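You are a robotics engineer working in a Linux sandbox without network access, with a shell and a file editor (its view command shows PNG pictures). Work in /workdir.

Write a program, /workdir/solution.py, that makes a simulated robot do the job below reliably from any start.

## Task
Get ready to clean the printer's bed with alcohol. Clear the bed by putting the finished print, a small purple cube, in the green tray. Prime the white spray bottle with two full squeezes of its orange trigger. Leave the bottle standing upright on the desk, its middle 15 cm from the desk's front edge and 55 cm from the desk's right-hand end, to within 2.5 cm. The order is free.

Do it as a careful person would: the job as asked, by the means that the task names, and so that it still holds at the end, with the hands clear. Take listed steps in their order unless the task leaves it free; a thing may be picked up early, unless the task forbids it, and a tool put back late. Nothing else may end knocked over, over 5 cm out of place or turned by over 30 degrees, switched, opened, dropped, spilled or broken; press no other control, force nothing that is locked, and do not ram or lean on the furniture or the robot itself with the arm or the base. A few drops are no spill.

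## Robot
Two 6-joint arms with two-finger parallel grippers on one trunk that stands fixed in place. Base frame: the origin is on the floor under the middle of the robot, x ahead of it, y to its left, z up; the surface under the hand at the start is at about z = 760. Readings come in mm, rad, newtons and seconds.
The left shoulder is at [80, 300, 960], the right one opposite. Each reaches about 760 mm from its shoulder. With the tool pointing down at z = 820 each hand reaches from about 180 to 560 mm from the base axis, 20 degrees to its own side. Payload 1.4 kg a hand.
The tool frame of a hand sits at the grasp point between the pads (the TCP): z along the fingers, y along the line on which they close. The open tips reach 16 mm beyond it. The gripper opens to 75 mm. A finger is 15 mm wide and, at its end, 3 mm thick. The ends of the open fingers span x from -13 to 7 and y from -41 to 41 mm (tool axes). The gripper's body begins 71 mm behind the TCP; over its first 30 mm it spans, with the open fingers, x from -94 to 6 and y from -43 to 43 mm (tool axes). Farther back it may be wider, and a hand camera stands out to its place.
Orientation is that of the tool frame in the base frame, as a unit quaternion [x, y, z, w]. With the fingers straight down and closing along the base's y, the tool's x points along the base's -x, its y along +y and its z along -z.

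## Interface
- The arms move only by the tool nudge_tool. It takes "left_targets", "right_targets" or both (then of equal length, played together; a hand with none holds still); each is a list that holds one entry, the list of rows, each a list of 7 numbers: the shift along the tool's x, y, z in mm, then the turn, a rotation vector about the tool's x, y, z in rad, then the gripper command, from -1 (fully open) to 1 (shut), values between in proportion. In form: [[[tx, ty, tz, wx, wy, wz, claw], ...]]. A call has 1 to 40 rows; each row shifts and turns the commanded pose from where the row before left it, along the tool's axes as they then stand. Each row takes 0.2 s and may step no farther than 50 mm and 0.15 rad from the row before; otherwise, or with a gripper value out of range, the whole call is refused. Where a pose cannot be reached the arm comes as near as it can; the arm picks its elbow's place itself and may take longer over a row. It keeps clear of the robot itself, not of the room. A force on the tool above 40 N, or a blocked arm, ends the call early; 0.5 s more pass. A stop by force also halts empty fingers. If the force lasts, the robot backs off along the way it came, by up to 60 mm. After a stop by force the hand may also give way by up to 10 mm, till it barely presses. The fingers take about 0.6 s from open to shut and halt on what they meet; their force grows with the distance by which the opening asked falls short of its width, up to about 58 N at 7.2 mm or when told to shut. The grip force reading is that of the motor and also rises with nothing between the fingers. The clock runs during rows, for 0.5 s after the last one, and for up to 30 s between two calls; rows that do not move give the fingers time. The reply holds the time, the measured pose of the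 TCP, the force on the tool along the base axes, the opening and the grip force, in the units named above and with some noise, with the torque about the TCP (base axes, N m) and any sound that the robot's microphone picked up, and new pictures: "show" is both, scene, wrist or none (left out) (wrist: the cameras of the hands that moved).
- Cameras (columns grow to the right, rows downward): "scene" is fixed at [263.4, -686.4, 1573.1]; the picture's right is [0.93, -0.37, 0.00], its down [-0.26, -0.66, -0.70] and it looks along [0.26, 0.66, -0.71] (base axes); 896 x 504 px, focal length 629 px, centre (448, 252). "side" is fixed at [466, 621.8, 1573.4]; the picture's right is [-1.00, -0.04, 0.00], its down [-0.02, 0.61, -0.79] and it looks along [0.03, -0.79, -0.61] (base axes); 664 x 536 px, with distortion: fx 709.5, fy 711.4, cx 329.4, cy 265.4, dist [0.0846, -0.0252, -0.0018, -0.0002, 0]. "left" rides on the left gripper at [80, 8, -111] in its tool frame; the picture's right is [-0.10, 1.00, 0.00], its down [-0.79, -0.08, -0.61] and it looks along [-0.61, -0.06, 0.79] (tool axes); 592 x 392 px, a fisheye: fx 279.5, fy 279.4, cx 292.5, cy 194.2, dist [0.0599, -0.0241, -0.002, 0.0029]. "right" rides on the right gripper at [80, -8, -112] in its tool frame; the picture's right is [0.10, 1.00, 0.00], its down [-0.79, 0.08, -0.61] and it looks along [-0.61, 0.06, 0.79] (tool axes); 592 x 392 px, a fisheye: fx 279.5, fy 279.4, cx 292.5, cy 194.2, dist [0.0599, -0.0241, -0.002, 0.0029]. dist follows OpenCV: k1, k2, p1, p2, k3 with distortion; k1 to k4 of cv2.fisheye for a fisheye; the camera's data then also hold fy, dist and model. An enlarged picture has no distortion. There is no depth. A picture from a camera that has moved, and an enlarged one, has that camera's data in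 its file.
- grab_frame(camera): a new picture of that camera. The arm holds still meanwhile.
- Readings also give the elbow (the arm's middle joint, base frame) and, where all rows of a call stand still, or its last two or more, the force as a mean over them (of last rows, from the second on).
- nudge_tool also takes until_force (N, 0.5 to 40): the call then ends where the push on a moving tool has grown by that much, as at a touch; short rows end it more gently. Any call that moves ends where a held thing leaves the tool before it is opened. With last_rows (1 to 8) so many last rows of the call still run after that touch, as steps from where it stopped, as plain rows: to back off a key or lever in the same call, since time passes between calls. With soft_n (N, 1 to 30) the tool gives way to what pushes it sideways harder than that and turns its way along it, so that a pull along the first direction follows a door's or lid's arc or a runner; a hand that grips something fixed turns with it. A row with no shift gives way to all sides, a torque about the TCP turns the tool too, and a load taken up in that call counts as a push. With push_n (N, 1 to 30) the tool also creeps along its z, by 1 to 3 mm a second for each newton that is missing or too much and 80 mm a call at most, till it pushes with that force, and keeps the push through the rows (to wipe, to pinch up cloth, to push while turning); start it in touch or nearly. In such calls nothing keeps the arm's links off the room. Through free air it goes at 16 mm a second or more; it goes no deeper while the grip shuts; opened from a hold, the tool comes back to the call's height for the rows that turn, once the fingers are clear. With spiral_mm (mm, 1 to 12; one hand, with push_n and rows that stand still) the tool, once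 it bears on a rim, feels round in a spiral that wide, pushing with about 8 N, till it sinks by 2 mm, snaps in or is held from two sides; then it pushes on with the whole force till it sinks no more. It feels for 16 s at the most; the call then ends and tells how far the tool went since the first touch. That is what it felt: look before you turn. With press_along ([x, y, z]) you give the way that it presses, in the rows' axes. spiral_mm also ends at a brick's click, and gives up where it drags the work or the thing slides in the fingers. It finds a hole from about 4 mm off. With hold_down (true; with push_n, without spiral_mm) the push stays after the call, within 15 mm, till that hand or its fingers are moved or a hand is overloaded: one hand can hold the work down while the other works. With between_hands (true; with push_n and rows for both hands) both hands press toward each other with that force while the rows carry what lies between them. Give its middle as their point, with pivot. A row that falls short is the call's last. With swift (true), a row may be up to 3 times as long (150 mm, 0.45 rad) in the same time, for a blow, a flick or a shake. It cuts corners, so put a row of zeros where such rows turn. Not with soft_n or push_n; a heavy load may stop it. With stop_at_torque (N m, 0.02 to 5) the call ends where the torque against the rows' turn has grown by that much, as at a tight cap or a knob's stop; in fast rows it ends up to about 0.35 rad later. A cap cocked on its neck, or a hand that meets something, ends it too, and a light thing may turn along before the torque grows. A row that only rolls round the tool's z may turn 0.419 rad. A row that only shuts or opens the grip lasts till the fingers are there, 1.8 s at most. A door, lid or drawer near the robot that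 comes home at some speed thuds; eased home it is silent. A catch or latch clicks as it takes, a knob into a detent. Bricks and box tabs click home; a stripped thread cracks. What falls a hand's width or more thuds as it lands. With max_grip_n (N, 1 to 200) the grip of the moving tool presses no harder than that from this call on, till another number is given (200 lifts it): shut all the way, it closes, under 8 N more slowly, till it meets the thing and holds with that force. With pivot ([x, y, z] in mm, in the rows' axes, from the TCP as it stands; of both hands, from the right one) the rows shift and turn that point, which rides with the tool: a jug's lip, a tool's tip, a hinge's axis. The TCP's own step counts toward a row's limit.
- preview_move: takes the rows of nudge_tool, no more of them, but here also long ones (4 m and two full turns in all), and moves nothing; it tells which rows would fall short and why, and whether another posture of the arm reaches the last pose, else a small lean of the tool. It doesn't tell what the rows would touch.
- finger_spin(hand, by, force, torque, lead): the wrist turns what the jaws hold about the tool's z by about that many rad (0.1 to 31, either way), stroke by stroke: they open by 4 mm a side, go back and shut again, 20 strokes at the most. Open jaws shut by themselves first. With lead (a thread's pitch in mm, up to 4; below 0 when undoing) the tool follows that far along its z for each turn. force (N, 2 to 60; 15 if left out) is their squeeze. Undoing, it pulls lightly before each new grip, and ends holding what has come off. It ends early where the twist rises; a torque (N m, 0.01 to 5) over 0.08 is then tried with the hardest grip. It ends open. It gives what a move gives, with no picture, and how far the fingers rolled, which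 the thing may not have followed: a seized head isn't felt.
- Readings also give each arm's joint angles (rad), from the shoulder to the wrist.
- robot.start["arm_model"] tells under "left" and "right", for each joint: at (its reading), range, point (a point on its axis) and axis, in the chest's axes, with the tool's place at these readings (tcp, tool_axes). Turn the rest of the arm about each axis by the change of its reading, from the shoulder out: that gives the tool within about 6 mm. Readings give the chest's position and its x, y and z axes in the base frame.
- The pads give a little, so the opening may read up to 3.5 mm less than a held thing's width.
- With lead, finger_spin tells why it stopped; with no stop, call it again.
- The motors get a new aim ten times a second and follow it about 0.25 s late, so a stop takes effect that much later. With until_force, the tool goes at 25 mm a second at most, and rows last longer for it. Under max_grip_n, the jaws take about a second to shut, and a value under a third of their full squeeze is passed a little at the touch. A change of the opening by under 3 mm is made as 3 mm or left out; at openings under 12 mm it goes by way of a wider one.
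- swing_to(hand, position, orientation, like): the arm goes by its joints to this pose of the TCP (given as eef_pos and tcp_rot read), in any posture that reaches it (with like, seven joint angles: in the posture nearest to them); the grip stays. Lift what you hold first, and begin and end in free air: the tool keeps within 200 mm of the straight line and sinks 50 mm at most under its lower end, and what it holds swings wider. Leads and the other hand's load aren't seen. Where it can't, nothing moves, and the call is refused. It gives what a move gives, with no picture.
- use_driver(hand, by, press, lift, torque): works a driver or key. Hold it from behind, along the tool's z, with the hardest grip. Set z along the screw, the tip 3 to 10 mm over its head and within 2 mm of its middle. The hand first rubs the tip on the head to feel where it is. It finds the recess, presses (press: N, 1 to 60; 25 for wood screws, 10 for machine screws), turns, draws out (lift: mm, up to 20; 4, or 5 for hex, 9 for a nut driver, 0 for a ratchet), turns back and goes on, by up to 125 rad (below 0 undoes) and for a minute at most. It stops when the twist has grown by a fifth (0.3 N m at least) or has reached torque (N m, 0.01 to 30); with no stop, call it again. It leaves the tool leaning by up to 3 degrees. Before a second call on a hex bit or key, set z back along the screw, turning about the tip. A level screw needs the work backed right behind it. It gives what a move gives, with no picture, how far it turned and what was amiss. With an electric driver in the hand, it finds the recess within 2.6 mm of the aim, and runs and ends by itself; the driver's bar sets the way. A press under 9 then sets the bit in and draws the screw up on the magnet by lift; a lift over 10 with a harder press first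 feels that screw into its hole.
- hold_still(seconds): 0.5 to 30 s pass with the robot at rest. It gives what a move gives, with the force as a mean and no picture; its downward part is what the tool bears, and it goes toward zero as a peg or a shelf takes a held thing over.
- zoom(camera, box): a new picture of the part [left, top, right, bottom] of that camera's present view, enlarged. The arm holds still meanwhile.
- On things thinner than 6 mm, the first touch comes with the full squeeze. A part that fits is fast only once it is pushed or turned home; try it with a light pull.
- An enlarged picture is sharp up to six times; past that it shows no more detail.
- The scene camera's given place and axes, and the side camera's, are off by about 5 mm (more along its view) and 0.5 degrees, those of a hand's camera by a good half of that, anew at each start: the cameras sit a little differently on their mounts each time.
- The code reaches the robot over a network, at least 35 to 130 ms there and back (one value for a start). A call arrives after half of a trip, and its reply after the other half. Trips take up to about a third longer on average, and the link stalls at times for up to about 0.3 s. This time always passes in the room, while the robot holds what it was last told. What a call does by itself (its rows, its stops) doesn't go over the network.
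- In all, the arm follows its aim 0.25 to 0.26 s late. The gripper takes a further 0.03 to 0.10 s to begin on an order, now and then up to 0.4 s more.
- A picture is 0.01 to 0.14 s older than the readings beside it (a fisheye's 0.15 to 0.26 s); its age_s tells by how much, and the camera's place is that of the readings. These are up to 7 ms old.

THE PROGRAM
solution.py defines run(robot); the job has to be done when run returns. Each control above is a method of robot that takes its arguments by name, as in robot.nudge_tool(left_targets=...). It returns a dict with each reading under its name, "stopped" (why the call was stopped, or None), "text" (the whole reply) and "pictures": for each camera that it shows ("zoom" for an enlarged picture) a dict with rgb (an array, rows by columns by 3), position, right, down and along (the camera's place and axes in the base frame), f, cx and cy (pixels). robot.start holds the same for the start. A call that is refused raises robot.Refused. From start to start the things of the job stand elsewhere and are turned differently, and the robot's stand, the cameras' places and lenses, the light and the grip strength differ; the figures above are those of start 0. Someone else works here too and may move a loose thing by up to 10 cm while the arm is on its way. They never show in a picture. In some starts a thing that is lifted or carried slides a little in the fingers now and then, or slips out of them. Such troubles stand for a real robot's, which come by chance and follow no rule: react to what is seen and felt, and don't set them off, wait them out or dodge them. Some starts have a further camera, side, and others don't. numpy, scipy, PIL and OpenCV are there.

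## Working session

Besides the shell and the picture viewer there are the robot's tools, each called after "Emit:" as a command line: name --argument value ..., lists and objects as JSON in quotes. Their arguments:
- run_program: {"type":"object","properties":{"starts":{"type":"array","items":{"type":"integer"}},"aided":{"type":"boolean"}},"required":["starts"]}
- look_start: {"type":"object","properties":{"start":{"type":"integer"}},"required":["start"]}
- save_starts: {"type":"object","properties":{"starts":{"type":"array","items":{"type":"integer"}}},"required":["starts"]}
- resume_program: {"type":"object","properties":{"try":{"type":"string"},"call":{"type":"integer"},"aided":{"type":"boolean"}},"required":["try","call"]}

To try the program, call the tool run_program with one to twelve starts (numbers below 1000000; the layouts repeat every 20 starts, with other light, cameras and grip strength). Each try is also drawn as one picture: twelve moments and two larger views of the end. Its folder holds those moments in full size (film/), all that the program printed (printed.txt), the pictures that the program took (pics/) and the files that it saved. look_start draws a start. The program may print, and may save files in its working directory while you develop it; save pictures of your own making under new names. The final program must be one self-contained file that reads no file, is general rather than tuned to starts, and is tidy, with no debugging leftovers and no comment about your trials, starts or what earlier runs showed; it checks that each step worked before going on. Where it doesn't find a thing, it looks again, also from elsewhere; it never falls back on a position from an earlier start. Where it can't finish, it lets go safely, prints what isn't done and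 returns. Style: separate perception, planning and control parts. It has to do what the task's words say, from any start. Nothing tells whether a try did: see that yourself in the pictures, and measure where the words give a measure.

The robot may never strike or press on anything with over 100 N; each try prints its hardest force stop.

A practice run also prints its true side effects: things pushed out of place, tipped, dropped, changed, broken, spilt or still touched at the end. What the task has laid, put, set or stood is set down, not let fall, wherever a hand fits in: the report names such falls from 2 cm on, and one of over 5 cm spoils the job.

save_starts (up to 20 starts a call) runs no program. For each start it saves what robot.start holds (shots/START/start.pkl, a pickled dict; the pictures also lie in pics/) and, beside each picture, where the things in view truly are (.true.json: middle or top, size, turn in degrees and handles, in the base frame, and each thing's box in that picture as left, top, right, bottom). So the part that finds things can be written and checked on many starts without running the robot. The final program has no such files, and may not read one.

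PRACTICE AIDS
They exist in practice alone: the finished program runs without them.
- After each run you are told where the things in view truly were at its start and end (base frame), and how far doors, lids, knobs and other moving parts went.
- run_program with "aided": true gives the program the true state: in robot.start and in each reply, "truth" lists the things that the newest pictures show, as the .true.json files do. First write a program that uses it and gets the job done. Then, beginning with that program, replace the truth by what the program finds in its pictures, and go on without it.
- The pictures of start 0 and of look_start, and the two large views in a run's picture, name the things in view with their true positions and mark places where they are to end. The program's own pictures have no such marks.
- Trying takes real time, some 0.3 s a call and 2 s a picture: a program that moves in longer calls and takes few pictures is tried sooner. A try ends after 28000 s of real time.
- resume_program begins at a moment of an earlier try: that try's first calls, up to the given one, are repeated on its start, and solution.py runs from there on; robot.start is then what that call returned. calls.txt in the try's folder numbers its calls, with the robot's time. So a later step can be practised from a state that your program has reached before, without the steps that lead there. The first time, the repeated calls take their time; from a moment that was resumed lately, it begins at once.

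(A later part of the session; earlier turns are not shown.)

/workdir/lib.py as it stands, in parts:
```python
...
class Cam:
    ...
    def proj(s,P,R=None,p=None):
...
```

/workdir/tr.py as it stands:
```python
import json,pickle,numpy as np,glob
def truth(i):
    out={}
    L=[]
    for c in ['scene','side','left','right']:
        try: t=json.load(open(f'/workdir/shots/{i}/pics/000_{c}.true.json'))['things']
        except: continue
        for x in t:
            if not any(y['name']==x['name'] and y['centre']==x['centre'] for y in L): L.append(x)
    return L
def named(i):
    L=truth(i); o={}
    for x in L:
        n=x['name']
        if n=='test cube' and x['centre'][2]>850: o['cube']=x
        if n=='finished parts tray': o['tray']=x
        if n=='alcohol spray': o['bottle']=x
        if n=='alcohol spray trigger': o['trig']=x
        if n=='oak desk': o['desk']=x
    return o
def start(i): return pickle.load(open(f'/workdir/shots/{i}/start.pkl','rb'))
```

Emit:
run_program --starts '[21,23,27,29,31,35]' --aided true

```text
start 21: the program ran to its end; ended at 25 s after 27 calls; force stops 0; side effects: none; picture: runs/005_start21/film.png
truly, at the start (base frame, mm): test cube middle [691.0, -209.0, 918.0], turned -84.0 degrees; finished parts tray middle [616.0, -211.0, 775.0], turned -53.0 degrees; alcohol spray trigger middle [669.0, 2.0, 940.0], turned to -0.0 degrees (shut 0.0, open 20.0); alcohol spray middle [669.0, 33.0, 872.0], turned 90.0 degrees; oak desk middle [796.0, 345.0, 380.0], turned -90.0 degrees; printed bracket middle [540.0, -196.0, 782.0], turned -53.0 degrees; printed bracket middle [583.0, -246.0, 782.0], turned -41.0 degrees; test cube middle [594.0, -188.0, 774.0], turned -36.0 degrees; test cube middle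 [577.0, -155.0, 774.0], turned -53.0 degrees; front right levelling wheel middle [680.0, -335.0, 875.0], turned to -0.0 degrees (shut -1080.0, open 1080.0); printed gear middle [613.0, -121.0, 767.0], turned -53.0 degrees; printed gear middle [644.0, -155.0, 767.0], turned -33.0 degrees; front left levelling wheel middle [680.0, -163.0, 875.0], turned to -0.0 degrees (shut -1080.0, open 1080.0); printed bracket middle [695.0, 240.0, 778.0], turned -66.0 degrees; printed gear middle [688.0, -228.0, 767.0], turned -13.0 degrees; test cube middle [710.0, 358.0, 770.0], turned -39.0 degrees
truly, at the end (base frame, mm): test cube middle [691.0, -209.0, 918.0], turned -84.0 degrees; finished parts tray middle [616.0, -211.0, 775.0], turned -53.0 degrees; alcohol spray trigger middle [669.0, 2.0, 940.0], turned to -0.0 degrees (shut 0.0, open 20.0); alcohol spray middle [669.0, 33.0, 872.0], turned 90.0 degrees; oak desk middle [796.0, 345.0, 380.0], turned -90.0 degrees; printed gear middle [613.0, -121.0, 767.0], turned -53.0 degrees; front left levelling wheel middle [680.0, -163.0, 875.0], turned to -0.0 degrees (shut -1080.0, open 1080.0); printer start button middle [779.0, -100.0, 869.0], slid to -0.0 (shut 0.0, open 2.0); menu knob middle [779.0, -100.0, 865.0], turned to 0.0 degrees (shut 0.0, open 280.0); test cube middle [577.0, -155.0, 774.0], turned -53.0 degrees; light bar switch middle [792.0, -82.0, 803.0], turned to 13.0 degrees (shut -13.0, open 13.0); printed gear middle [644.0, -155.0, 767.0], turned -33.0 degrees; printed bracket middle [695.0, 240.0, 778.0], turned -66.0 degrees; printed bracket middle [540.0, -196.0, 782.0], turned -53.0 degrees; test cube middle [594.0, -188.0, 774.0], turned -36.0 degrees; printer power switch middle [832.0, -82.0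, 803.0], turned to 13.0 degrees (shut -13.0, open 13.0)
truly, parts that move: alcohol spray trigger turns from 0 (shut) to 20 (open) degrees: -0 at the start, -0 to -0 on the way, -0 at the end; front right levelling wheel turns from -1080 (shut) to 1080 (open) degrees: -0 at the start, -0 to -0 on the way, -0 at the end; front left levelling wheel turns from -1080 (shut) to 1080 (open) degrees: -0 at the start, -0 to -0 on the way, -0 at the end; print bed slides from -50 (shut) to 110 (open) mm: 110 at the start, 110 to 110 on the way, 110 at the end; left hot end fan turns from 0 (shut) to 360 (open) degrees: 0 at the start, 0 to 0 on the way, 0 at the end; printer start button slides from 0 (shut) to 2 (open) mm: -0 at the start, -0 to -0 on the way, -0 at the end; menu knob turns from 0 (shut) to 280 (open) degrees: 0 at the start, 0 to 0 on the way, 0 at the end; rear left levelling wheel turns from -1080 (shut) to 1080 (open) degrees: -0 at the start, -0 to -0 on the way, -0 at the end
1 1.6 left [ 396.  298. 1036.] [ -0.6  -0.8 -28.2] [-0.  -0.  -0.1] F [-7.9, -0.7, -3.6] w 75.1 0.2 
2 3.4 left [ 300.  330. 1060.] [  1.    1.6 -29. ] [0.3 0.2 0.1] F [3.2, -1.0, 3.5] w 75.1 0.0 
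3 5.2 right [ 425. -230. 1029.] [ -8.9 -15.8 -29.3] [-0.1 -0.7  0.2] F [-6.5, -0.3, -1.8] w 75.1 0.0 
5 7.2 right [ 473. -234. 1003.] [ -7.8 -14.7 -36.3] [-0.1  0.3 -0.3] F [5.2, 0.9, 2.0] w 75.1 0.0 
8 9.2 right [ 523. -178. 1074.] [ -8.2 -17.  -29.5] [ 0.1 -1.   0.1] F [-6.1, -2.5, -2.8] w 75.1 0.1 
10 11.3 right [ 631. -209. 1018.] [ -8.2 -16.1 -23.7] [ 0.1 -0.9 -0.2] F [0.1, 0.9, 1.8] w 75.1 0.0 
13 13.0 right [ 681. -209.  968.] [ -9.7 -15.5 -25.8] [ 0.3 -0.5 -0.3] F [-6.4, -1.0, -1.0] w 75.1 0.0 
16 14.8 right [ 591. -209. 1038.] [ -4.5 -16.9 -35.3] [ 0.1 -0.5  0.2] F [9.8, 0.5, 2.4] w 75.1 0.0 
17 17.2 right [ 425. -230. 1029.] [ -7.1 -16.7 -30.5] [-0.1 -0.9  0.7] F [-7.7, 0.1, -3.6] w 75.1 0.0 
18 20.8 left [ 450.   43. 1020.] [ -3.    1.8 -29.6] [ 0.2  0.5 -0.2] F [-2.7, 4.8, -1.6] w 75.1 0.0 
21 23.3 left [589.  43. 916.] [ -1.5  -0.2 -26.6] [-0.2 -0.   0.1] F [-3.6, 2.0, 2.5] w 75.1 0.0 
24 24.7 left [624.  43. 916.] [ -1.5  -1.4 -22.1] [-0.8 -0.9  0.3] F [-3.4, 2.5, 3.6] w 75.1 0.1

start 23: the program ran to its end; ended at 24 s after 27 calls; force stops 0; side effects: none; picture: runs/005_start23/film.png
truly, at the start (base frame, mm): test cube middle [702.0, -68.0, 918.0], turned -91.0 degrees; finished parts tray middle [529.0, -220.0, 775.0], turned 31.0 degrees; alcohol spray trigger middle [436.0, 181.0, 940.0], turned to -0.0 degrees (shut 0.0, open 20.0); alcohol spray middle [436.0, 212.0, 872.0], turned 90.0 degrees; oak desk middle [796.0, 445.0, 380.0], turned -90.0 degrees; test cube middle [469.0, -252.0, 774.0], turned 31.0 degrees; printed bracket middle [506.0, -294.0, 782.0], turned 31.0 degrees; printed gear middle [440.0, -213.0, 767.0], turned 31.0 degrees; test cube middle [504.0, -240.0, 774.0], turned 48.0 degrees;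 printed gear middle [476.0, -186.0, 767.0], turned 51.0 degrees; printed bracket middle [560.0, -256.0, 782.0], turned 43.0 degrees; printed gear middle [554.0, -150.0, 767.0], turned 71.0 degrees; front right levelling wheel middle [680.0, -235.0, 875.0], turned to -0.0 degrees (shut -1080.0, open 1080.0); front left levelling wheel middle [680.0, -63.0, 875.0], turned to -0.0 degrees (shut -1080.0, open 1080.0); build sheet middle [761.0, -149.0, 907.0], turned -90.0 degrees; print bed middle [765.0, -149.0, 896.0], slid to 110.0 (shut -50.0, open 110.0)
truly, at the end (base frame, mm): test cube middle [702.0, -68.0, 918.0], turned -91.0 degrees; finished parts tray middle [529.0, -220.0, 775.0], turned 31.0 degrees; alcohol spray trigger middle [436.0, 181.0, 940.0], turned to -0.0 degrees (shut 0.0, open 20.0); alcohol spray middle [436.0, 212.0, 872.0], turned 90.0 degrees; oak desk middle [796.0, 445.0, 380.0], turned -90.0 degrees; test cube middle [469.0, -252.0, 774.0], turned 31.0 degrees; printed gear middle [440.0, -213.0, 767.0], turned 31.0 degrees; test cube middle [504.0, -240.0, 774.0], turned 48.0 degrees; printed bracket middle [506.0, -294.0, 782.0], turned 31.0 degrees; printed gear middle [476.0, -186.0, 767.0], turned 51.0 degrees; printed bracket middle [560.0, -256.0, 782.0], turned 43.0 degrees; printed gear middle [554.0, -150.0, 767.0], turned 71.0 degrees; front right levelling wheel middle [680.0, -235.0, 875.0], turned to -0.0 degrees (shut -1080.0, open 1080.0); front left levelling wheel middle [680.0, -63.0, 875.0], turned to -0.0 degrees (shut -1080.0, open 1080.0); printed bracket middle [695.0, 340.0, 778.0], turned -66.0 degrees; build sheet middle [761.0, -149.0, 907.0], turned -90.0 degrees
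truly, parts that move: alcohol spray trigger turns from 0 (shut) to 20 (open) degrees: -0 at the start, -0 to -0 on the way, -0 at the end; front right levelling wheel turns from -1080 (shut) to 1080 (open) degrees: -0 at the start, -0 to -0 on the way, -0 at the end; front left levelling wheel turns from -1080 (shut) to 1080 (open) degrees: -0 at the start, -0 to -0 on the way, -0 at the end; print bed slides from -50 (shut) to 110 (open) mm: 110 at the start, 110 to 110 on the way, 110 at the end; printer start button slides from 0 (shut) to 2 (open) mm: -0 at the start, -0 to -0 on the way, -0 at the end; menu knob turns from 0 (shut) to 280 (open) degrees: 0 at the start, 0 to 0 on the way, 0 at the end; rear left levelling wheel turns from -1080 (shut) to 1080 (open) degrees: -0 at the start, -0 to -0 on the way, -0 at the end; left hot end fan turns from 0 (shut) to 360 (open) degrees: 0 at the start, 0 to 0 on the way, 0 at the end
1 1.8 left [ 307.  297. 1035.] [-1.  -0.1 -1.8] [-0.  -0.1 -0.1] F [-4.5, 0.3, -3.8] w 74.9 0.1 
2 3.6 left [ 300.  330. 1060.] [-0.5  0.7 -0.2] [0.  0.3 0.4] F [2.0, -0.5, 3.4] w 74.9 0.0 
3 5.4 right [ 425. -230. 1029.] [ -7.2 -16.  -30.7] [-0.1 -0.6  0. ] F [-7.8, -1.1, -2.9] w 74.9 0.1 
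5 7.2 right [ 406. -241. 1015.] [ -6.  -14.7 -35.7] [-0.3  0.2 -0.1] F [5.0, 1.3, 1.3] w 74.9 0.0 
8 9.5 right [ 523. -178. 1074.] [ -8.8 -16.4 -29.5] [ 0.1 -0.9  0.1] F [-6.2, -1.1, -3.3] w 74.9 0.1 
10 11.9 right [ 642.  -68. 1018.] [ -6.  -18.5 -21.7] [ 0.4 -0.9 -0.5] F [1.1, 0.4, 2.5] w 74.9 0.3 
13 13.8 right [692. -68. 968.] [-10.8 -14.8 -29.5] [ 0.2 -0.2 -0.2] F [-7.8, -1.3, 0.5] w 74.9 0.0 
16 15.6 right [ 602.  -68. 1038.] [ -5.  -14.4 -35.7] [-0.  -0.5  0.3] F [6.8, 1.1, -1.0] w 74.9 0.1 
17 18.6 right [ 425. -230. 1029.] [-10.  -14.3 -30.5] [-0.1 -0.8  0.5] F [-8.4, -0.4, -4.8] w 74.9 0.0 
18 20.4 left [ 296.  222. 1020.] [-0.2 -1.   0.3] [-0.1  0.5 -0.3] F [1.9, -0.3, 2.7] w 74.9 0.0 
21 22.4 left [356. 222. 916.] [-8.7 -1.5 22.3] [-0.4  6.  -0.1] F [-0.1, 0.7, 4.0] w 74.9 0.1 
24 23.8 left [391. 222. 916.] [-12.8   0.8  12.2] [0.1 6.7 0.2] F [-2.7, 0.0, 0.9] w 74.9 0.1

start 27: the program ran to its end; ended at 23 s after 27 calls; force stops 0; side effects: none; picture: runs/005_start27/film.png
truly, at the start (base frame, mm): test cube middle [621.0, -213.0, 918.0], turned 126.0 degrees; finished parts tray middle [520.0, -205.0, 775.0], turned -22.0 degrees; alcohol spray trigger middle [486.0, 56.0, 940.0], turned to -0.0 degrees (shut 0.0, open 20.0); alcohol spray middle [486.0, 87.0, 872.0], turned 90.0 degrees; oak desk middle [746.0, 345.0, 380.0], turned -90.0 degrees; printed bracket middle [447.0, -230.0, 782.0], turned -22.0 degrees; printed bracket middle [510.0, -252.0, 782.0], turned -10.0 degrees; test cube middle [458.0, -177.0, 774.0], turned -22.0 degrees; test cube middle [489.0, -197.0, 774.0], turned -5.0 degrees; printed gear middle [472.0, -129.0, 767.0], turned -22.0 degrees; printed gear middle [515.0, -143.0, 767.0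], turned -2.0 degrees; printed gear middle [590.0, -183.0, 767.0], turned 18.0 degrees; front left levelling wheel middle [630.0, -163.0, 875.0], turned to -0.0 degrees (shut -1080.0, open 1080.0); printed bracket middle [645.0, 240.0, 778.0], turned -66.0 degrees; test cube middle [660.0, 358.0, 770.0], turned -39.0 degrees; dryer start key middle [652.0, 457.0, 793.0], slid to -0.0 (shut 0.0, open 2.0)
truly, at the end (base frame, mm): test cube middle [630.0, -307.0, 918.0], turned 128.0 degrees; finished parts tray middle [520.0, -205.0, 775.0], turned -22.0 degrees; alcohol spray trigger middle [486.0, 56.0, 940.0], turned to -0.0 degrees (shut 0.0, open 20.0); alcohol spray middle [486.0, 87.0, 872.0], turned 90.0 degrees; oak desk middle [746.0, 345.0, 380.0], turned -90.0 degrees; printed bracket middle [447.0, -230.0, 782.0], turned -22.0 degrees; printed gear middle [472.0, -129.0, 767.0], turned -22.0 degrees; test cube middle [458.0, -177.0, 774.0], turned -22.0 degrees; test cube middle [489.0, -197.0, 774.0], turned -5.0 degrees; printed bracket middle [510.0, -252.0, 782.0], turned -10.0 degrees; printed bracket middle [645.0, 240.0, 778.0], turned -66.0 degrees; printed gear middle [515.0, -143.0, 767.0], turned -2.0 degrees; front left levelling wheel middle [630.0, -163.0, 875.0], turned to -0.0 degrees (shut -1080.0, open 1080.0); front right levelling wheel middle [630.0, -335.0, 875.0], turned to -0.0 degrees (shut -1080.0, open 1080.0); printed gear middle [590.0, -183.0, 767.0], turned 18.0 degrees; printer start button middle [729.0, -100.0, 869.0], slid to -0.0 (shut 0.0, open 2.0)
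truly, parts that move: alcohol spray trigger turns from 0 (shut) to 20 (open) degrees: -0 at the start, -0 to -0 on the way, -0 at the end; front left levelling wheel turns from -1080 (shut) to 1080 (open) degrees: -0 at the start, -0 to -0 on the way, -0 at the end; dryer start key slides from 0 (shut) to 2 (open) mm: -0 at the start, -0 to -0 on the way, -0 at the end; print bed slides from -50 (shut) to 110 (open) mm: 110 at the start, 110 to 110 on the way, 110 at the end; printer start button slides from 0 (shut) to 2 (open) mm: -0 at the start, -0 to -0 on the way, -0 at the end; front right levelling wheel turns from -1080 (shut) to 1080 (open) degrees: -0 at the start, -0 to -0 on the way, -0 at the end; left hot end fan turns from 0 (shut) to 360 (open) degrees: 0 at the start, 0 to 0 on the way, 0 at the end; left print head slides from 0 (shut) to 290 (open) mm: -0 at the start, -0 to -0 on the way, -0 at the end
1 1.8 left [ 397.  300. 1035.] [  0.6   1.2 -24.5] [-0.  -0.3  0.1] F [-4.6, -0.2, -2.2] w 74.9 0.2 
2 3.6 left [ 300.  330. 1060.] [  1.1   1.1 -24.5] [0.5 0.1 0. ] F [1.5, -0.5, 0.9] w 74.9 0.0 
3 5.5 right [ 375. -230. 1029.] [  1.1  -6.2 -17.3] [0.2 0.5 0. ] F [-4.7, -0.8, -3.4] w 74.9 0.1 
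5 7.1 right [ 419. -226. 1025.] [  0.1  -7.2 -14.3] [ 0.   0.2 -0.6] F [-4.8, -0.5, -2.5] w 74.9 0.1 
8 9.0 right [ 523. -178. 1074.] [ -2.5  -7.4 -13.9] [0.  0.1 0.5] F [-7.7, -3.0, -3.6] w 74.9 0.1 
10 10.6 right [ 561. -213. 1018.] [  1.8  -5.4 -21.1] [-0.2  0.6 -0.4] F [4.6, 1.7, 0.2] w 74.9 0.1 
13 12.1 right [ 611. -213.  968.] [ -2.7  -5.4 -11.5] [-0.1  0.2 -0.3] F [-9.5, -0.7, -2.1] w 74.9 0.1 
MOVED test cube [621.0, -213.0, 918.0] 126.0 [628.0, -286.0, 918.0] 129.0
16 13.8 right [ 521. -213. 1038.] [  6.5  -6.8 -13.5] [ 0.1 -0.6  0.3] F [4.5, 0.1, 1.4] w 74.9 0.0 
17 15.9 right [ 375. -230. 1029.] [  0.8  -8.  -13.4] [-0.2 -0.8  0.6] F [-6.3, -1.3, -4.2] w 74.9 0.0 
18 18.8 left [ 346.   97. 1020.] [ -3.7   4.4 -29.1] [ 0.5  0.8 -0.4] F [0.4, 3.1, -2.1] w 74.9 0.0 
MOVED test cube [628.0, -286.0, 918.0] 129.0 [630.0, -307.0, 918.0] 128.0
21 21.1 left [406.  97. 916.] [  0.8  -0.7 -22.8] [-0.7 -0.4 -0.2] F [-1.0, -1.2, 2.9] w 74.9 0.0 
24 22.4 left [441.  97. 916.] [ -0.8   0.1 -21.1] [-0.7 -0.7  0.1] F [-2.2, 1.1, 2.0] w 74.9 0.1

start 29: the program ran to its end; ended at 25 s after 27 calls; force stops 0; side effects: none; picture: runs/005_start29/film.png
truly, at the start (base frame, mm): test cube middle [711.0, -234.0, 918.0], turned -145.0 degrees; finished parts tray middle [546.0, -322.0, 775.0], turned 41.0 degrees; alcohol spray trigger middle [626.0, 106.0, 940.0], turned to -0.0 degrees (shut 0.0, open 20.0); alcohol spray middle [626.0, 137.0, 872.0], turned 90.0 degrees; oak desk middle [846.0, 345.0, 380.0], turned -90.0 degrees; printed gear middle [457.0, -330.0, 767.0], turned 41.0 degrees; printed gear middle [488.0, -298.0, 767.0], turned 61.0 degrees; test cube middle [492.0, -364.0, 774.0], turned 41.0 degrees; test cube middle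 [524.0, -346.0, 774.0], turned 58.0 degrees; printed bracket middle [535.0, -398.0, 782.0], turned 41.0 degrees; printed gear middle [559.0, -249.0, 767.0], turned 81.0 degrees; printed bracket middle [583.0, -352.0, 782.0], turned 53.0 degrees; front right levelling wheel middle [730.0, -335.0, 875.0], turned to -0.0 degrees (shut -1080.0, open 1080.0); front left levelling wheel middle [730.0, -163.0, 875.0], turned to -0.0 degrees (shut -1080.0, open 1080.0); printed bracket middle [745.0, 240.0, 778.0], turned -66.0 degrees; test cube middle [760.0, 358.0, 770.0], turned -39.0 degrees
truly, at the end (base frame, mm): test cube middle [748.0, -274.0, 918.0], turned -142.0 degrees; finished parts tray middle [546.0, -322.0, 775.0], turned 41.0 degrees; alcohol spray trigger middle [626.0, 106.0, 940.0], turned to -0.0 degrees (shut 0.0, open 20.0); alcohol spray middle [626.0, 137.0, 872.0], turned 90.0 degrees; oak desk middle [846.0, 345.0, 380.0], turned -90.0 degrees; printed bracket middle [745.0, 240.0, 778.0], turned -66.0 degrees; printed gear middle [488.0, -298.0, 767.0], turned 61.0 degrees; printed gear middle [457.0, -330.0, 767.0], turned 41.0 degrees; test cube middle [492.0, -364.0, 774.0], turned 41.0 degrees; test cube middle [524.0, -346.0, 774.0], turned 58.0 degrees; printed gear middle [559.0, -249.0, 767.0], turned 81.0 degrees; printed bracket middle [535.0, -398.0, 782.0], turned 41.0 degrees; printed bracket middle [583.0, -352.0, 782.0], turned 53.0 degrees; test cube middle [760.0, 358.0, 770.0], turned -39.0 degrees; failed print middle [840.0, 295.0, 767.0], turned -90.0 degrees; failed print middle [825.0, 360.0, 767.0], turned -90.0 degrees
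truly, parts that move: alcohol spray trigger turns from 0 (shut) to 20 (open) degrees: -0 at the start, -0 to -0 on the way, -0 at the end; front right levelling wheel turns from -1080 (shut) to 1080 (open) degrees: -0 at the start, -0 to -0 on the way, -0 at the end; front left levelling wheel turns from -1080 (shut) to 1080 (open) degrees: -0 at the start, -0 to -0 on the way, -0 at the end; print bed slides from -50 (shut) to 110 (open) mm: 110 at the start, 110 to 110 on the way, 110 at the end; menu knob turns from 0 (shut) to 280 (open) degrees: 0 at the start, 0 to 0 on the way, 0 at the end; rear right levelling wheel turns from -1080 (shut) to 1080 (open) degrees: -0 at the start, -0 to -0 on the way, -0 at the end; rear left levelling wheel turns from -1080 (shut) to 1080 (open) degrees: -0 at the start, -0 to -0 on the way, -0 at the end; light bar switch turns from -13 (shut) to 13 (open) degrees: 13 at the start, 13 to 13 on the way, 13 at the end
1 1.8 left [ 399.  297. 1035.] [  1.3  -0.1 -22.6] [-0.1 -1.1  0.1] F [-1.9, -0.5, -0.5] w 75.1 0.0 
2 3.6 left [ 300.  330. 1060.] [  0.2  -0.4 -24.8] [0.3 0.3 0.3] F [2.1, -0.2, 3.4] w 75.1 0.1 
3 5.4 right [ 430. -230. 1029.] [ -8.  -20.  -34.4] [ 0.  -0.5  0.2] F [-4.6, -1.3, -2.3] w 75.1 0.1 
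5 7.2 right [ 422. -316. 1015.] [ -7.2 -18.9 -37.1] [-0.2  0.5  0. ] F [5.4, -0.6, 2.3] w 75.1 0.0 
8 10.0 right [ 523. -178. 1074.] [ -9.2 -18.6 -33.4] [ 0.  -0.4  0.2] F [-6.4, -1.6, -3.2] w 75.1 0.0 
10 12.4 right [ 651. -234. 1018.] [ -8.7 -15.7 -28.5] [-0.1 -0.6 -0.1] F [0.9, 1.4, 2.7] w 75.1 0.0 
13 14.1 right [ 701. -234.  968.] [-12.5 -15.4 -32.7] [-0.1  0.3 -0.1] F [-7.0, 0.3, -0.3] w 75.1 0.1 
MOVED test cube [711.0, -234.0, 918.0] -145.0 [748.0, -274.0, 918.0] -142.0
16 15.8 right [ 611. -234. 1038.] [ -5.6 -17.7 -38.1] [-0.1 -0.1  0.1] F [8.3, 0.3, 1.3] w 75.1 0.0 
17 18.4 right [ 430. -230. 1029.] [ -9.  -19.5 -34.5] [-0.3 -0.6  0.2] F [-0.8, -0.6, -0.7] w 75.1 0.1 
18 21.2 left [ 450.  147. 1020.] [ -4.8   2.1 -26.9] [0.  0.6 0. ] F [-4.3, 3.8, -1.8] w 75.1 0.0 
21 23.6 left [546. 147. 916.] [ -2.1   0.1 -25.2] [ 0.2  0.2 -0. ] F [-3.6, 0.5, 2.9] w 75.1 0.0 
24 25.1 left [581. 147. 916.] [ -2.6   0.5 -19.2] [-0.4 -0.9  0.3] F [-3.7, 1.0, 1.5] w 75.1 0.1

start 31: the program ran to its end; ended at 23 s after 27 calls; force stops 0; side effects: none; picture: runs/005_start31/film.png
truly, at the start (base frame, mm): test cube middle [630.0, -169.0, 918.0], turned 118.0 degrees; finished parts tray middle [417.0, -131.0, 775.0], turned 5.0 degrees; alcohol spray trigger middle [508.0, 121.0, 940.0], turned to -0.0 degrees (shut 0.0, open 20.0); alcohol spray middle [508.0, 152.0, 872.0], turned 90.0 degrees; oak desk middle [746.0, 395.0, 380.0], turned -90.0 degrees; printed bracket middle [364.0, -187.0, 782.0], turned 5.0 degrees; printed bracket middle [429.0, -177.0, 782.0], turned 17.0 degrees; test cube middle [385.0, -138.0, 774.0], turned 22.0 degrees; test cube middle [349.0, -134.0, 774.0], turned 5.0 degrees; front right levelling wheel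 middle [630.0, -285.0, 875.0], turned to -0.0 degrees (shut -1080.0, open 1080.0); printed gear middle [340.0, -86.0, 767.0], turned 5.0 degrees; printed gear middle [384.0, -78.0, 767.0], turned 25.0 degrees; printed gear middle [470.0, -79.0, 767.0], turned 45.0 degrees; printed bracket middle [645.0, 290.0, 778.0], turned -66.0 degrees; front left levelling wheel middle [630.0, -113.0, 875.0], turned to -0.0 degrees (shut -1080.0, open 1080.0); test cube middle [660.0, 408.0, 770.0], turned -39.0 degrees
truly, at the end (base frame, mm): test cube middle [630.0, -169.0, 918.0], turned 118.0 degrees; finished parts tray middle [417.0, -131.0, 775.0], turned 5.0 degrees; alcohol spray trigger middle [508.0, 121.0, 940.0], turned to -0.0 degrees (shut 0.0, open 20.0); alcohol spray middle [508.0, 152.0, 872.0], turned 90.0 degrees; oak desk middle [746.0, 395.0, 380.0], turned -90.0 degrees; printed bracket middle [364.0, -187.0, 782.0], turned 5.0 degrees; printed bracket middle [645.0, 290.0, 778.0], turned -66.0 degrees; printed bracket middle [429.0, -177.0, 782.0], turned 17.0 degrees; test cube middle [385.0, -138.0, 774.0], turned 22.0 degrees; test cube middle [349.0, -134.0, 774.0], turned 5.0 degrees; printed gear middle [470.0, -79.0, 767.0], turned 45.0 degrees; printed gear middle [384.0, -78.0, 767.0], turned 25.0 degrees; printed gear middle [340.0, -86.0, 767.0], turned 5.0 degrees; front right levelling wheel middle [630.0, -285.0, 875.0], turned to -0.0 degrees (shut -1080.0, open 1080.0); front left levelling wheel middle [630.0, -113.0, 875.0], turned to -0.0 degrees (shut -1080.0, open 1080.0); test cube middle [660.0, 408.0, 770.0], turned -39.0 degrees
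truly, parts that move: alcohol spray trigger turns from 0 (shut) to 20 (open) degrees: -0 at the start, -0 to -0 on the way, -0 at the end; front right levelling wheel turns from -1080 (shut) to 1080 (open) degrees: -0 at the start, -0 to -0 on the way, -0 at the end; front left levelling wheel turns from -1080 (shut) to 1080 (open) degrees: -0 at the start, -0 to -0 on the way, -0 at the end; print bed slides from -50 (shut) to 110 (open) mm: 110 at the start, 110 to 110 on the way, 110 at the end; left hot end fan turns from 0 (shut) to 360 (open) degrees: 0 at the start, 0 to 0 on the way, 0 at the end; right hot end fan turns from 0 (shut) to 360 (open) degrees: -0 at the start, -0 to -0 on the way, -0 at the end; left print head slides from 0 (shut) to 290 (open) mm: -0 at the start, -0 to -0 on the way, -0 at the end; printer start button slides from 0 (shut) to 2 (open) mm: -0 at the start, -0 to -0 on the way, -0 at the end
1 1.8 left [ 398.  303. 1035.] [ -1.8   0.1 -23.9] [ 0.1 -0.3 -0. ] F [3.3, 0.3, 0.8] w 75.0 0.1 
2 3.5 left [ 300.  330. 1060.] [ -2.   -0.8 -23.2] [0.5 0.5 0. ] F [1.4, -2.0, 1.5] w 75.0 0.0 
3 5.6 right [ 375. -230. 1029.] [  1.   -6.5 -16.6] [0.  0.5 0.1] F [5.7, -0.1, 1.5] w 75.0 0.0 
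5 7.5 right [ 324. -175. 1025.] [  0.6  -5.9 -13.8] [ 0.1  0.3 -0.3] F [3.9, 0.6, 0.5] w 75.0 0.1 
8 10.2 right [ 523. -178. 1074.] [-2.2 -4.5 -7.3] [ 0.2 -0.6  0.5] F [-2.4, -1.1, -2.2] w 75.0 0.1 
10 11.6 right [ 570. -169. 1018.] [  2.9  -5.3 -14.1] [-0.   0.1 -0.3] F [5.3, 1.2, 1.5] w 75.0 0.2 
13 13.0 right [ 620. -169.  968.] [-2.5 -5.  -8.2] [ 0.1 -0.1 -0.3] F [-4.8, -0.5, -0.8] w 75.0 0.0 
16 14.7 right [ 530. -169. 1038.] [  4.2  -6.5 -12.6] [ 0.2 -0.7  0.2] F [6.2, -0.1, -0.3] w 75.0 0.1 
17 17.1 right [ 375. -230. 1029.] [  3.7  -4.3 -10.1] [ 0.  -1.4  0.5] F [5.3, 1.4, 3.3] w 75.0 0.0 
18 19.4 left [ 368.  162. 1020.] [ -1.1   2.7 -23.1] [-0.  -0.2 -0.3] F [-0.2, 2.5, 0.0] w 75.0 0.1 
21 21.4 left [428. 162. 916.] [ -0.5  -2.9 -19.8] [-0.3  1.1 -0.4] F [-1.0, 1.0, 4.3] w 75.0 0.1 
24 22.7 left [463. 162. 916.] [ -1.4  -0.2 -17.7] [-0.6  0.2  0.1] F [-2.3, -0.5, 1.8] w 75.0 0.0

start 35: the program ran to its end; ended at 23 s after 27 calls; force stops 0; side effects: none; picture: runs/005_start35/film.png
truly, at the start (base frame, mm): test cube middle [738.0, -161.0, 918.0], turned -74.0 degrees; finished parts tray middle [646.0, -202.0, 775.0], turned -110.0 degrees; alcohol spray trigger middle [584.0, 165.0, 940.0], turned to -0.0 degrees (shut 0.0, open 20.0); alcohol spray middle [584.0, 196.0, 872.0], turned 90.0 degrees; oak desk middle [846.0, 395.0, 380.0], turned -90.0 degrees; printed bracket middle [599.0, -194.0, 782.0], turned -98.0 degrees; printed gear middle [671.0, -271.0, 767.0], turned -70.0 degrees; printed bracket middle [617.0, -130.0, 782.0], turned -110.0 degrees; test cube middle [653.0, -171.0, 774.0], turned -93.0 degrees; front right levelling wheel middle [730.0, -285.0, 875.0], turned to -0.0 degrees (shut -1080.0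, open 1080.0); test cube middle [672.0, -139.0, 774.0], turned -110.0 degrees; printed gear middle [708.0, -194.0, 767.0], turned -90.0 degrees; printed bracket middle [745.0, 290.0, 778.0], turned -66.0 degrees; printed gear middle [719.0, -151.0, 767.0], turned -110.0 degrees; front left levelling wheel middle [730.0, -113.0, 875.0], turned to -0.0 degrees (shut -1080.0, open 1080.0); test cube middle [760.0, 408.0, 770.0], turned -39.0 degrees
truly, at the end (base frame, mm): test cube middle [738.0, -161.0, 918.0], turned -74.0 degrees; finished parts tray middle [646.0, -202.0, 775.0], turned -110.0 degrees; alcohol spray trigger middle [584.0, 165.0, 940.0], turned to -0.0 degrees (shut 0.0, open 20.0); alcohol spray middle [584.0, 196.0, 872.0], turned 90.0 degrees; oak desk middle [846.0, 395.0, 380.0], turned -90.0 degrees; printed bracket middle [745.0, 290.0, 778.0], turned -66.0 degrees; printed bracket middle [599.0, -194.0, 782.0], turned -98.0 degrees; test cube middle [760.0, 408.0, 770.0], turned -39.0 degrees; printed bracket middle [617.0, -130.0, 782.0], turned -110.0 degrees; test cube middle [653.0, -171.0, 774.0], turned -93.0 degrees; front right levelling wheel middle [730.0, -285.0, 875.0], turned to -0.0 degrees (shut -1080.0, open 1080.0); printed gear middle [671.0, -271.0, 767.0], turned -70.0 degrees; test cube middle [672.0, -139.0, 774.0], turned -110.0 degrees; failed print middle [840.0, 345.0, 767.0], turned -90.0 degrees; front left levelling wheel middle [730.0, -113.0, 875.0], turned to -0.0 degrees (shut -1080.0, open 1080.0); printed gear middle [708.0, -194.0, 767.0], turned -90.0 degrees
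truly, parts that move: alcohol spray trigger turns from 0 (shut) to 20 (open) degrees: -0 at the start, -0 to -0 on the way, -0 at the end; front right levelling wheel turns from -1080 (shut) to 1080 (open) degrees: -0 at the start, -0 to -0 on the way, -0 at the end; front left levelling wheel turns from -1080 (shut) to 1080 (open) degrees: -0 at the start, -0 to -0 on the way, -0 at the end; print bed slides from -50 (shut) to 110 (open) mm: 110 at the start, 110 to 110 on the way, 110 at the end; printer start button slides from 0 (shut) to 2 (open) mm: -0 at the start, -0 to -0 on the way, -0 at the end; menu knob turns from 0 (shut) to 280 (open) degrees: 0 at the start, 0 to 0 on the way, 0 at the end
1 1.6 left [ 397.  300. 1038.] [ -2.2  -0.5 -27.2] [ 0.  -0.2 -0.1] F [1.0, 0.0, 0.8] w 75.0 0.1 
2 3.3 left [ 300.  330. 1060.] [ -0.2   1.7 -29.2] [ 0.2 -0.   0.3] F [1.6, -0.3, 3.2] w 75.0 0.0 
3 5.1 right [ 430. -230. 1029.] [-10.  -18.8 -34.4] [-0.1 -0.2  0.2] F [-1.9, -1.6, -1.9] w 75.0 0.0 
5 6.9 right [ 503. -226. 1003.] [-10.  -17.9 -40.2] [-0.1  0.7 -0.5] F [5.4, 0.3, 1.6] w 75.0 0.1 
8 8.6 right [ 523. -178. 1074.] [ -7.3 -18.1 -39.3] [0.2 0.6 0.2] F [5.3, 0.7, 2.2] w 75.0 0.1 
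10 10.9 right [ 678. -161. 1018.] [-10.4 -16.4 -28.1] [ 0.3 -0.2 -0.3] F [-0.6, 0.4, 1.9] w 75.0 0.0 
13 12.6 right [ 728. -161.  968.] [-13.3 -18.  -33.2] [-0.1  1.1 -0.1] F [-7.1, -1.5, 0.4] w 75.0 0.1 
16 14.2 right [ 638. -161. 1038.] [ -5.7 -17.  -38.2] [-0.2 -0.6  0.1] F [5.5, 1.0, 0.6] w 75.0 0.0 
17 17.2 right [ 430. -230. 1029.] [ -9.5 -17.9 -32.2] [-0.1 -0.9  0.5] F [-1.3, -0.4, 0.5] w 75.0 0.1 
18 19.6 left [ 444.  206. 1020.] [ -5.1   1.4 -33.1] [ 0.2  0.5 -0.3] F [-2.0, 1.7, -1.8] w 75.0 0.1 
21 21.8 left [504. 206. 916.] [  1.1  -1.4 -24.8] [-0.2 -0.2 -0.2] F [-0.5, -0.1, 2.4] w 75.0 0.1 
24 23.1 left [539. 206. 916.] [ -1.3   0.6 -24.1] [-0.3 -0.6  0.2] F [-3.6, 0.5, 3.3] w 75.0 0.1
```

```bash
cd /workdir
cat > t3.py <<'E'
import pickle,cv2,numpy as np,sys
def load(n): return {r['tag']:r for r in pickle.load(open(f'runs/005_start{n}/log.pkl','rb')) if 'tag' in r}
def pic(r): return list(r['pictures'].values())[0]
if __name__=='__main__':
    rows=[]
    for n in [21,27,29,35]:
        D=load(n); rows.append(np.hstack([cv2.resize(pic(D[t])['rgb'][::-1,::-1,::-1],(w,300),interpolation=cv2.INTER_AREA) for t,w in[('over',453),('tray_z',300),('bed',453),('cube1',453),('cube1_z',300)]]))
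    cv2.imwrite('pics/a.png',np.vstack(rows))
E
python3 t3.py
```

```text
(no output)
```

View /workdir/pics/a.png

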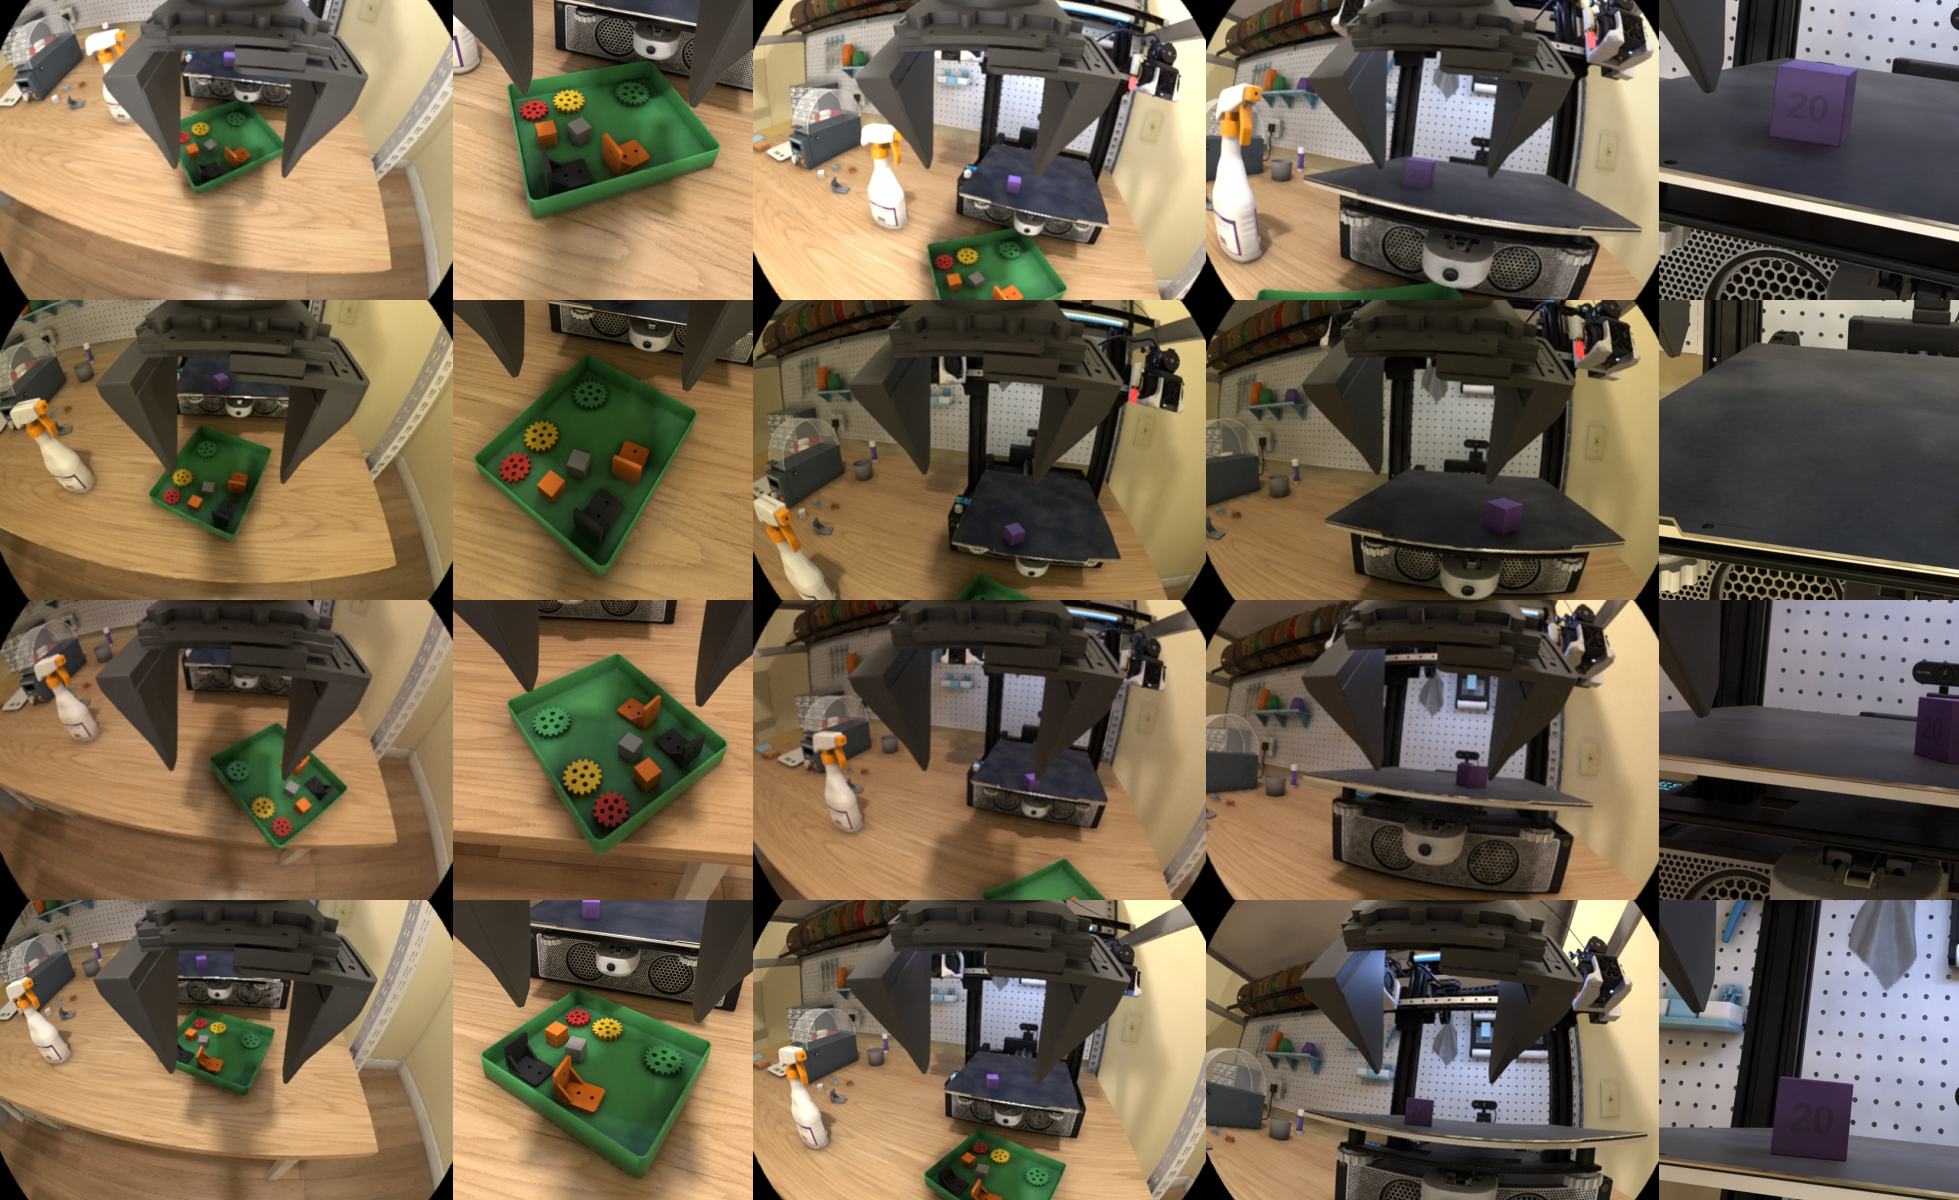

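```bash
cd /workdir; cat > t4.py <<'E'
from lib import *; from t3 import *
rows=[]
for n in [21,23,27,29,31,35]:
    D=load(n); r=D['over']; cam=Cam(pic(r)); d=r['known']['oak desk']['centre']; fx=d[0]-416; ry=d[1]-905
    Y,X=np.meshgrid(ry+700-np.arange(800),fx+130-np.arange(230.))
    uv=cam.proj(np.stack([X,Y,X*0+760],-1)).astype(np.float32)
    im=cv2.remap(cam.rgb[...,::-1],uv[...,0],uv[...,1],cv2.INTER_CUBIC)
    pr=np.median(im[:,350:650].astype(float),axis=1)
    g=np.full((230,140,3),255,np.uint8)
    for c,col in enumerate([(255,0,0),(0,200,0),(0,0,255)]): cv2.polylines(g,[np.stack([pr[:,c]/2,np.arange(230)],1).astype(np.int32)],False,col)
    cv2.drawMarker(im,(700,130),(0,0,255)); cv2.line(g,(0,130),(140,130),(0,0,0))
    rows.append(np.hstack([im,g]))
cv2.imwrite('pics/a.png',np.hstack([np.vstack(rows[:3]),np.vstack(rows[3:])]))
E
python3 t4.py
```

```text
(no output)
```

View /workdir/pics/a.png

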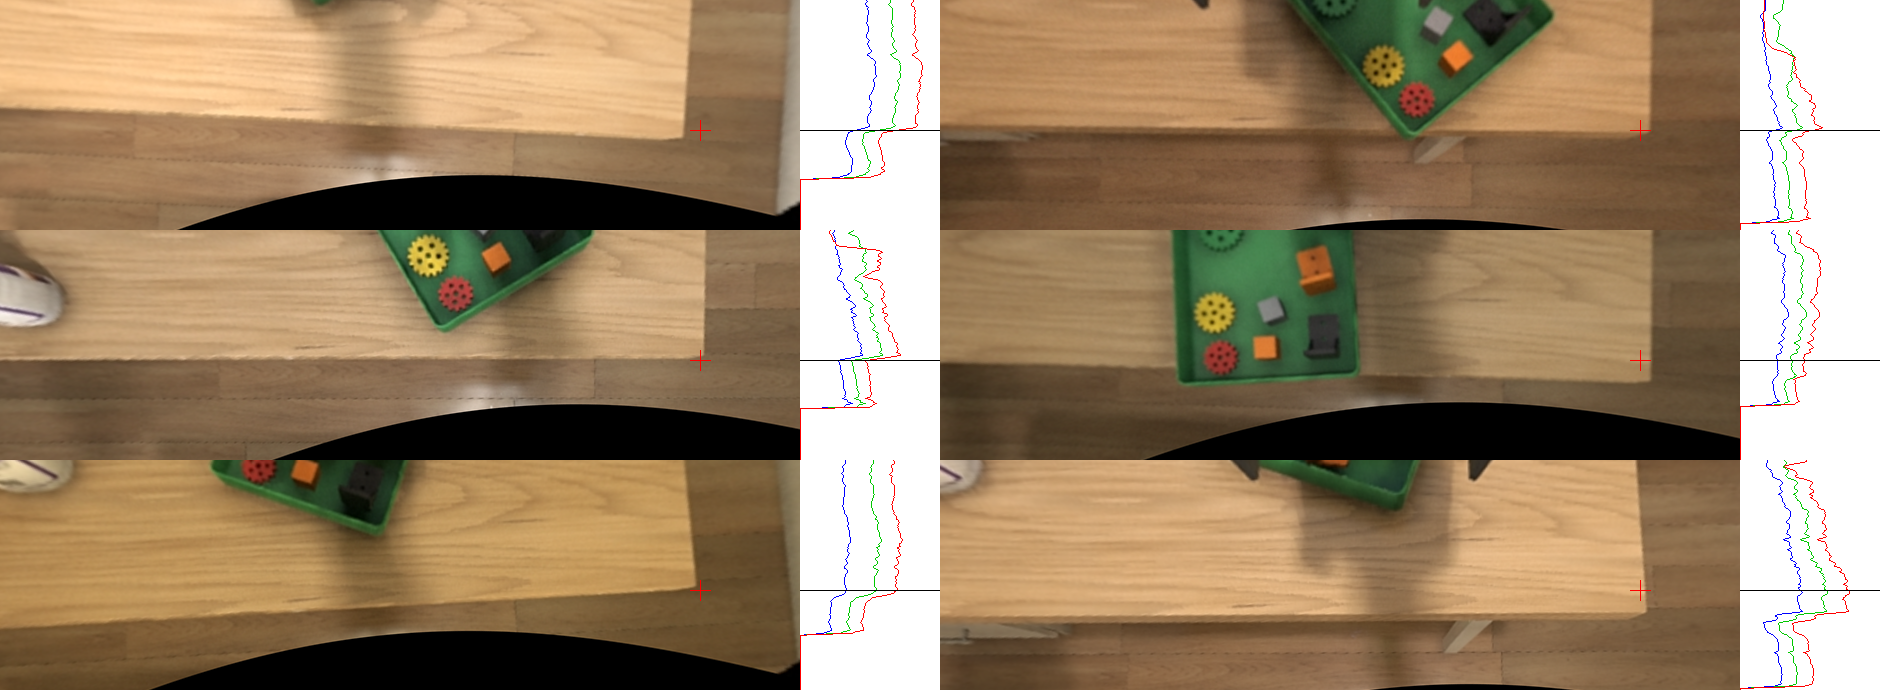

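Emit:
save_starts --starts '[100,101,102,103,104,105,106,107,108,109,110,111,112,113,114,115,116,117,118,119]'

```text
shots/100: start.pkl, pics/000_scene.true.json, pics/000_right.true.json, pics/000_left.true.json, pics/000_side.true.json
shots/101: start.pkl, pics/000_scene.true.json, pics/000_right.true.json, pics/000_left.true.json, pics/000_side.true.json
shots/102: start.pkl, pics/000_scene.true.json, pics/000_right.true.json, pics/000_left.true.json, pics/000_side.true.json
shots/103: start.pkl, pics/000_scene.true.json, pics/000_right.true.json, pics/000_left.true.json, pics/000_side.true.json
shots/104: start.pkl, pics/000_scene.true.json, pics/000_right.true.json, pics/000_left.true.json, pics/000_side.true.json
shots/105: start.pkl, pics/000_scene.true.json, pics/000_right.true.json, pics/000_left.true.json, pics/000_side.true.json
shots/106: start.pkl, pics/000_scene.true.json, pics/000_right.true.json, pics/000_left.true.json, pics/000_side.true.json
shots/107: start.pkl, pics/000_scene.true.json, pics/000_right.true.json, pics/000_left.true.json, pics/000_side.true.json
shots/108: start.pkl, pics/000_scene.true.json, pics/000_right.true.json, pics/000_left.true.json, pics/000_side.true.json
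shots/109: start.pkl, pics/000_scene.true.json, pics/000_right.true.json, pics/000_left.true.json, pics/000_side.true.json
shots/110: start.pkl, pics/000_scene.true.json, pics/000_right.true.json, pics/000_left.true.json, pics/000_side.true.json
shots/111: start.pkl, pics/000_scene.true.json, pics/000_right.true.json, pics/000_left.true.json, pics/000_side.true.json
shots/112: start.pkl, pics/000_scene.true.json, pics/000_right.true.json, pics/000_left.true.json, pics/000_side.true.json
shots/113: start.pkl, pics/000_scene.true.json, pics/000_right.true.json, pics/000_left.true.json, pics/000_side.true.json
shots/114: start.pkl, pics/000_scene.true.json, pics/000_right.true.json, pics/000_left.true.json, pics/000_side.true.json
shots/115: start.pkl, pics/000_scene.true.json, pics/000_right.true.json, pics/000_left.true.json, pics/000_side.true.json
shots/116: start.pkl, pics/000_scene.true.json, pics/000_right.true.json, pics/000_left.true.json, pics/000_side.true.json
shots/117: start.pkl, pics/000_scene.true.json, pics/000_right.true.json, pics/000_left.true.json, pics/000_side.true.json
shots/118: start.pkl, pics/000_scene.true.json, pics/000_right.true.json, pics/000_left.true.json, pics/000_side.true.json
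shots/119: start.pkl, pics/000_scene.true.json, pics/000_right.true.json, pics/000_left.true.json, pics/000_side.true.json
```

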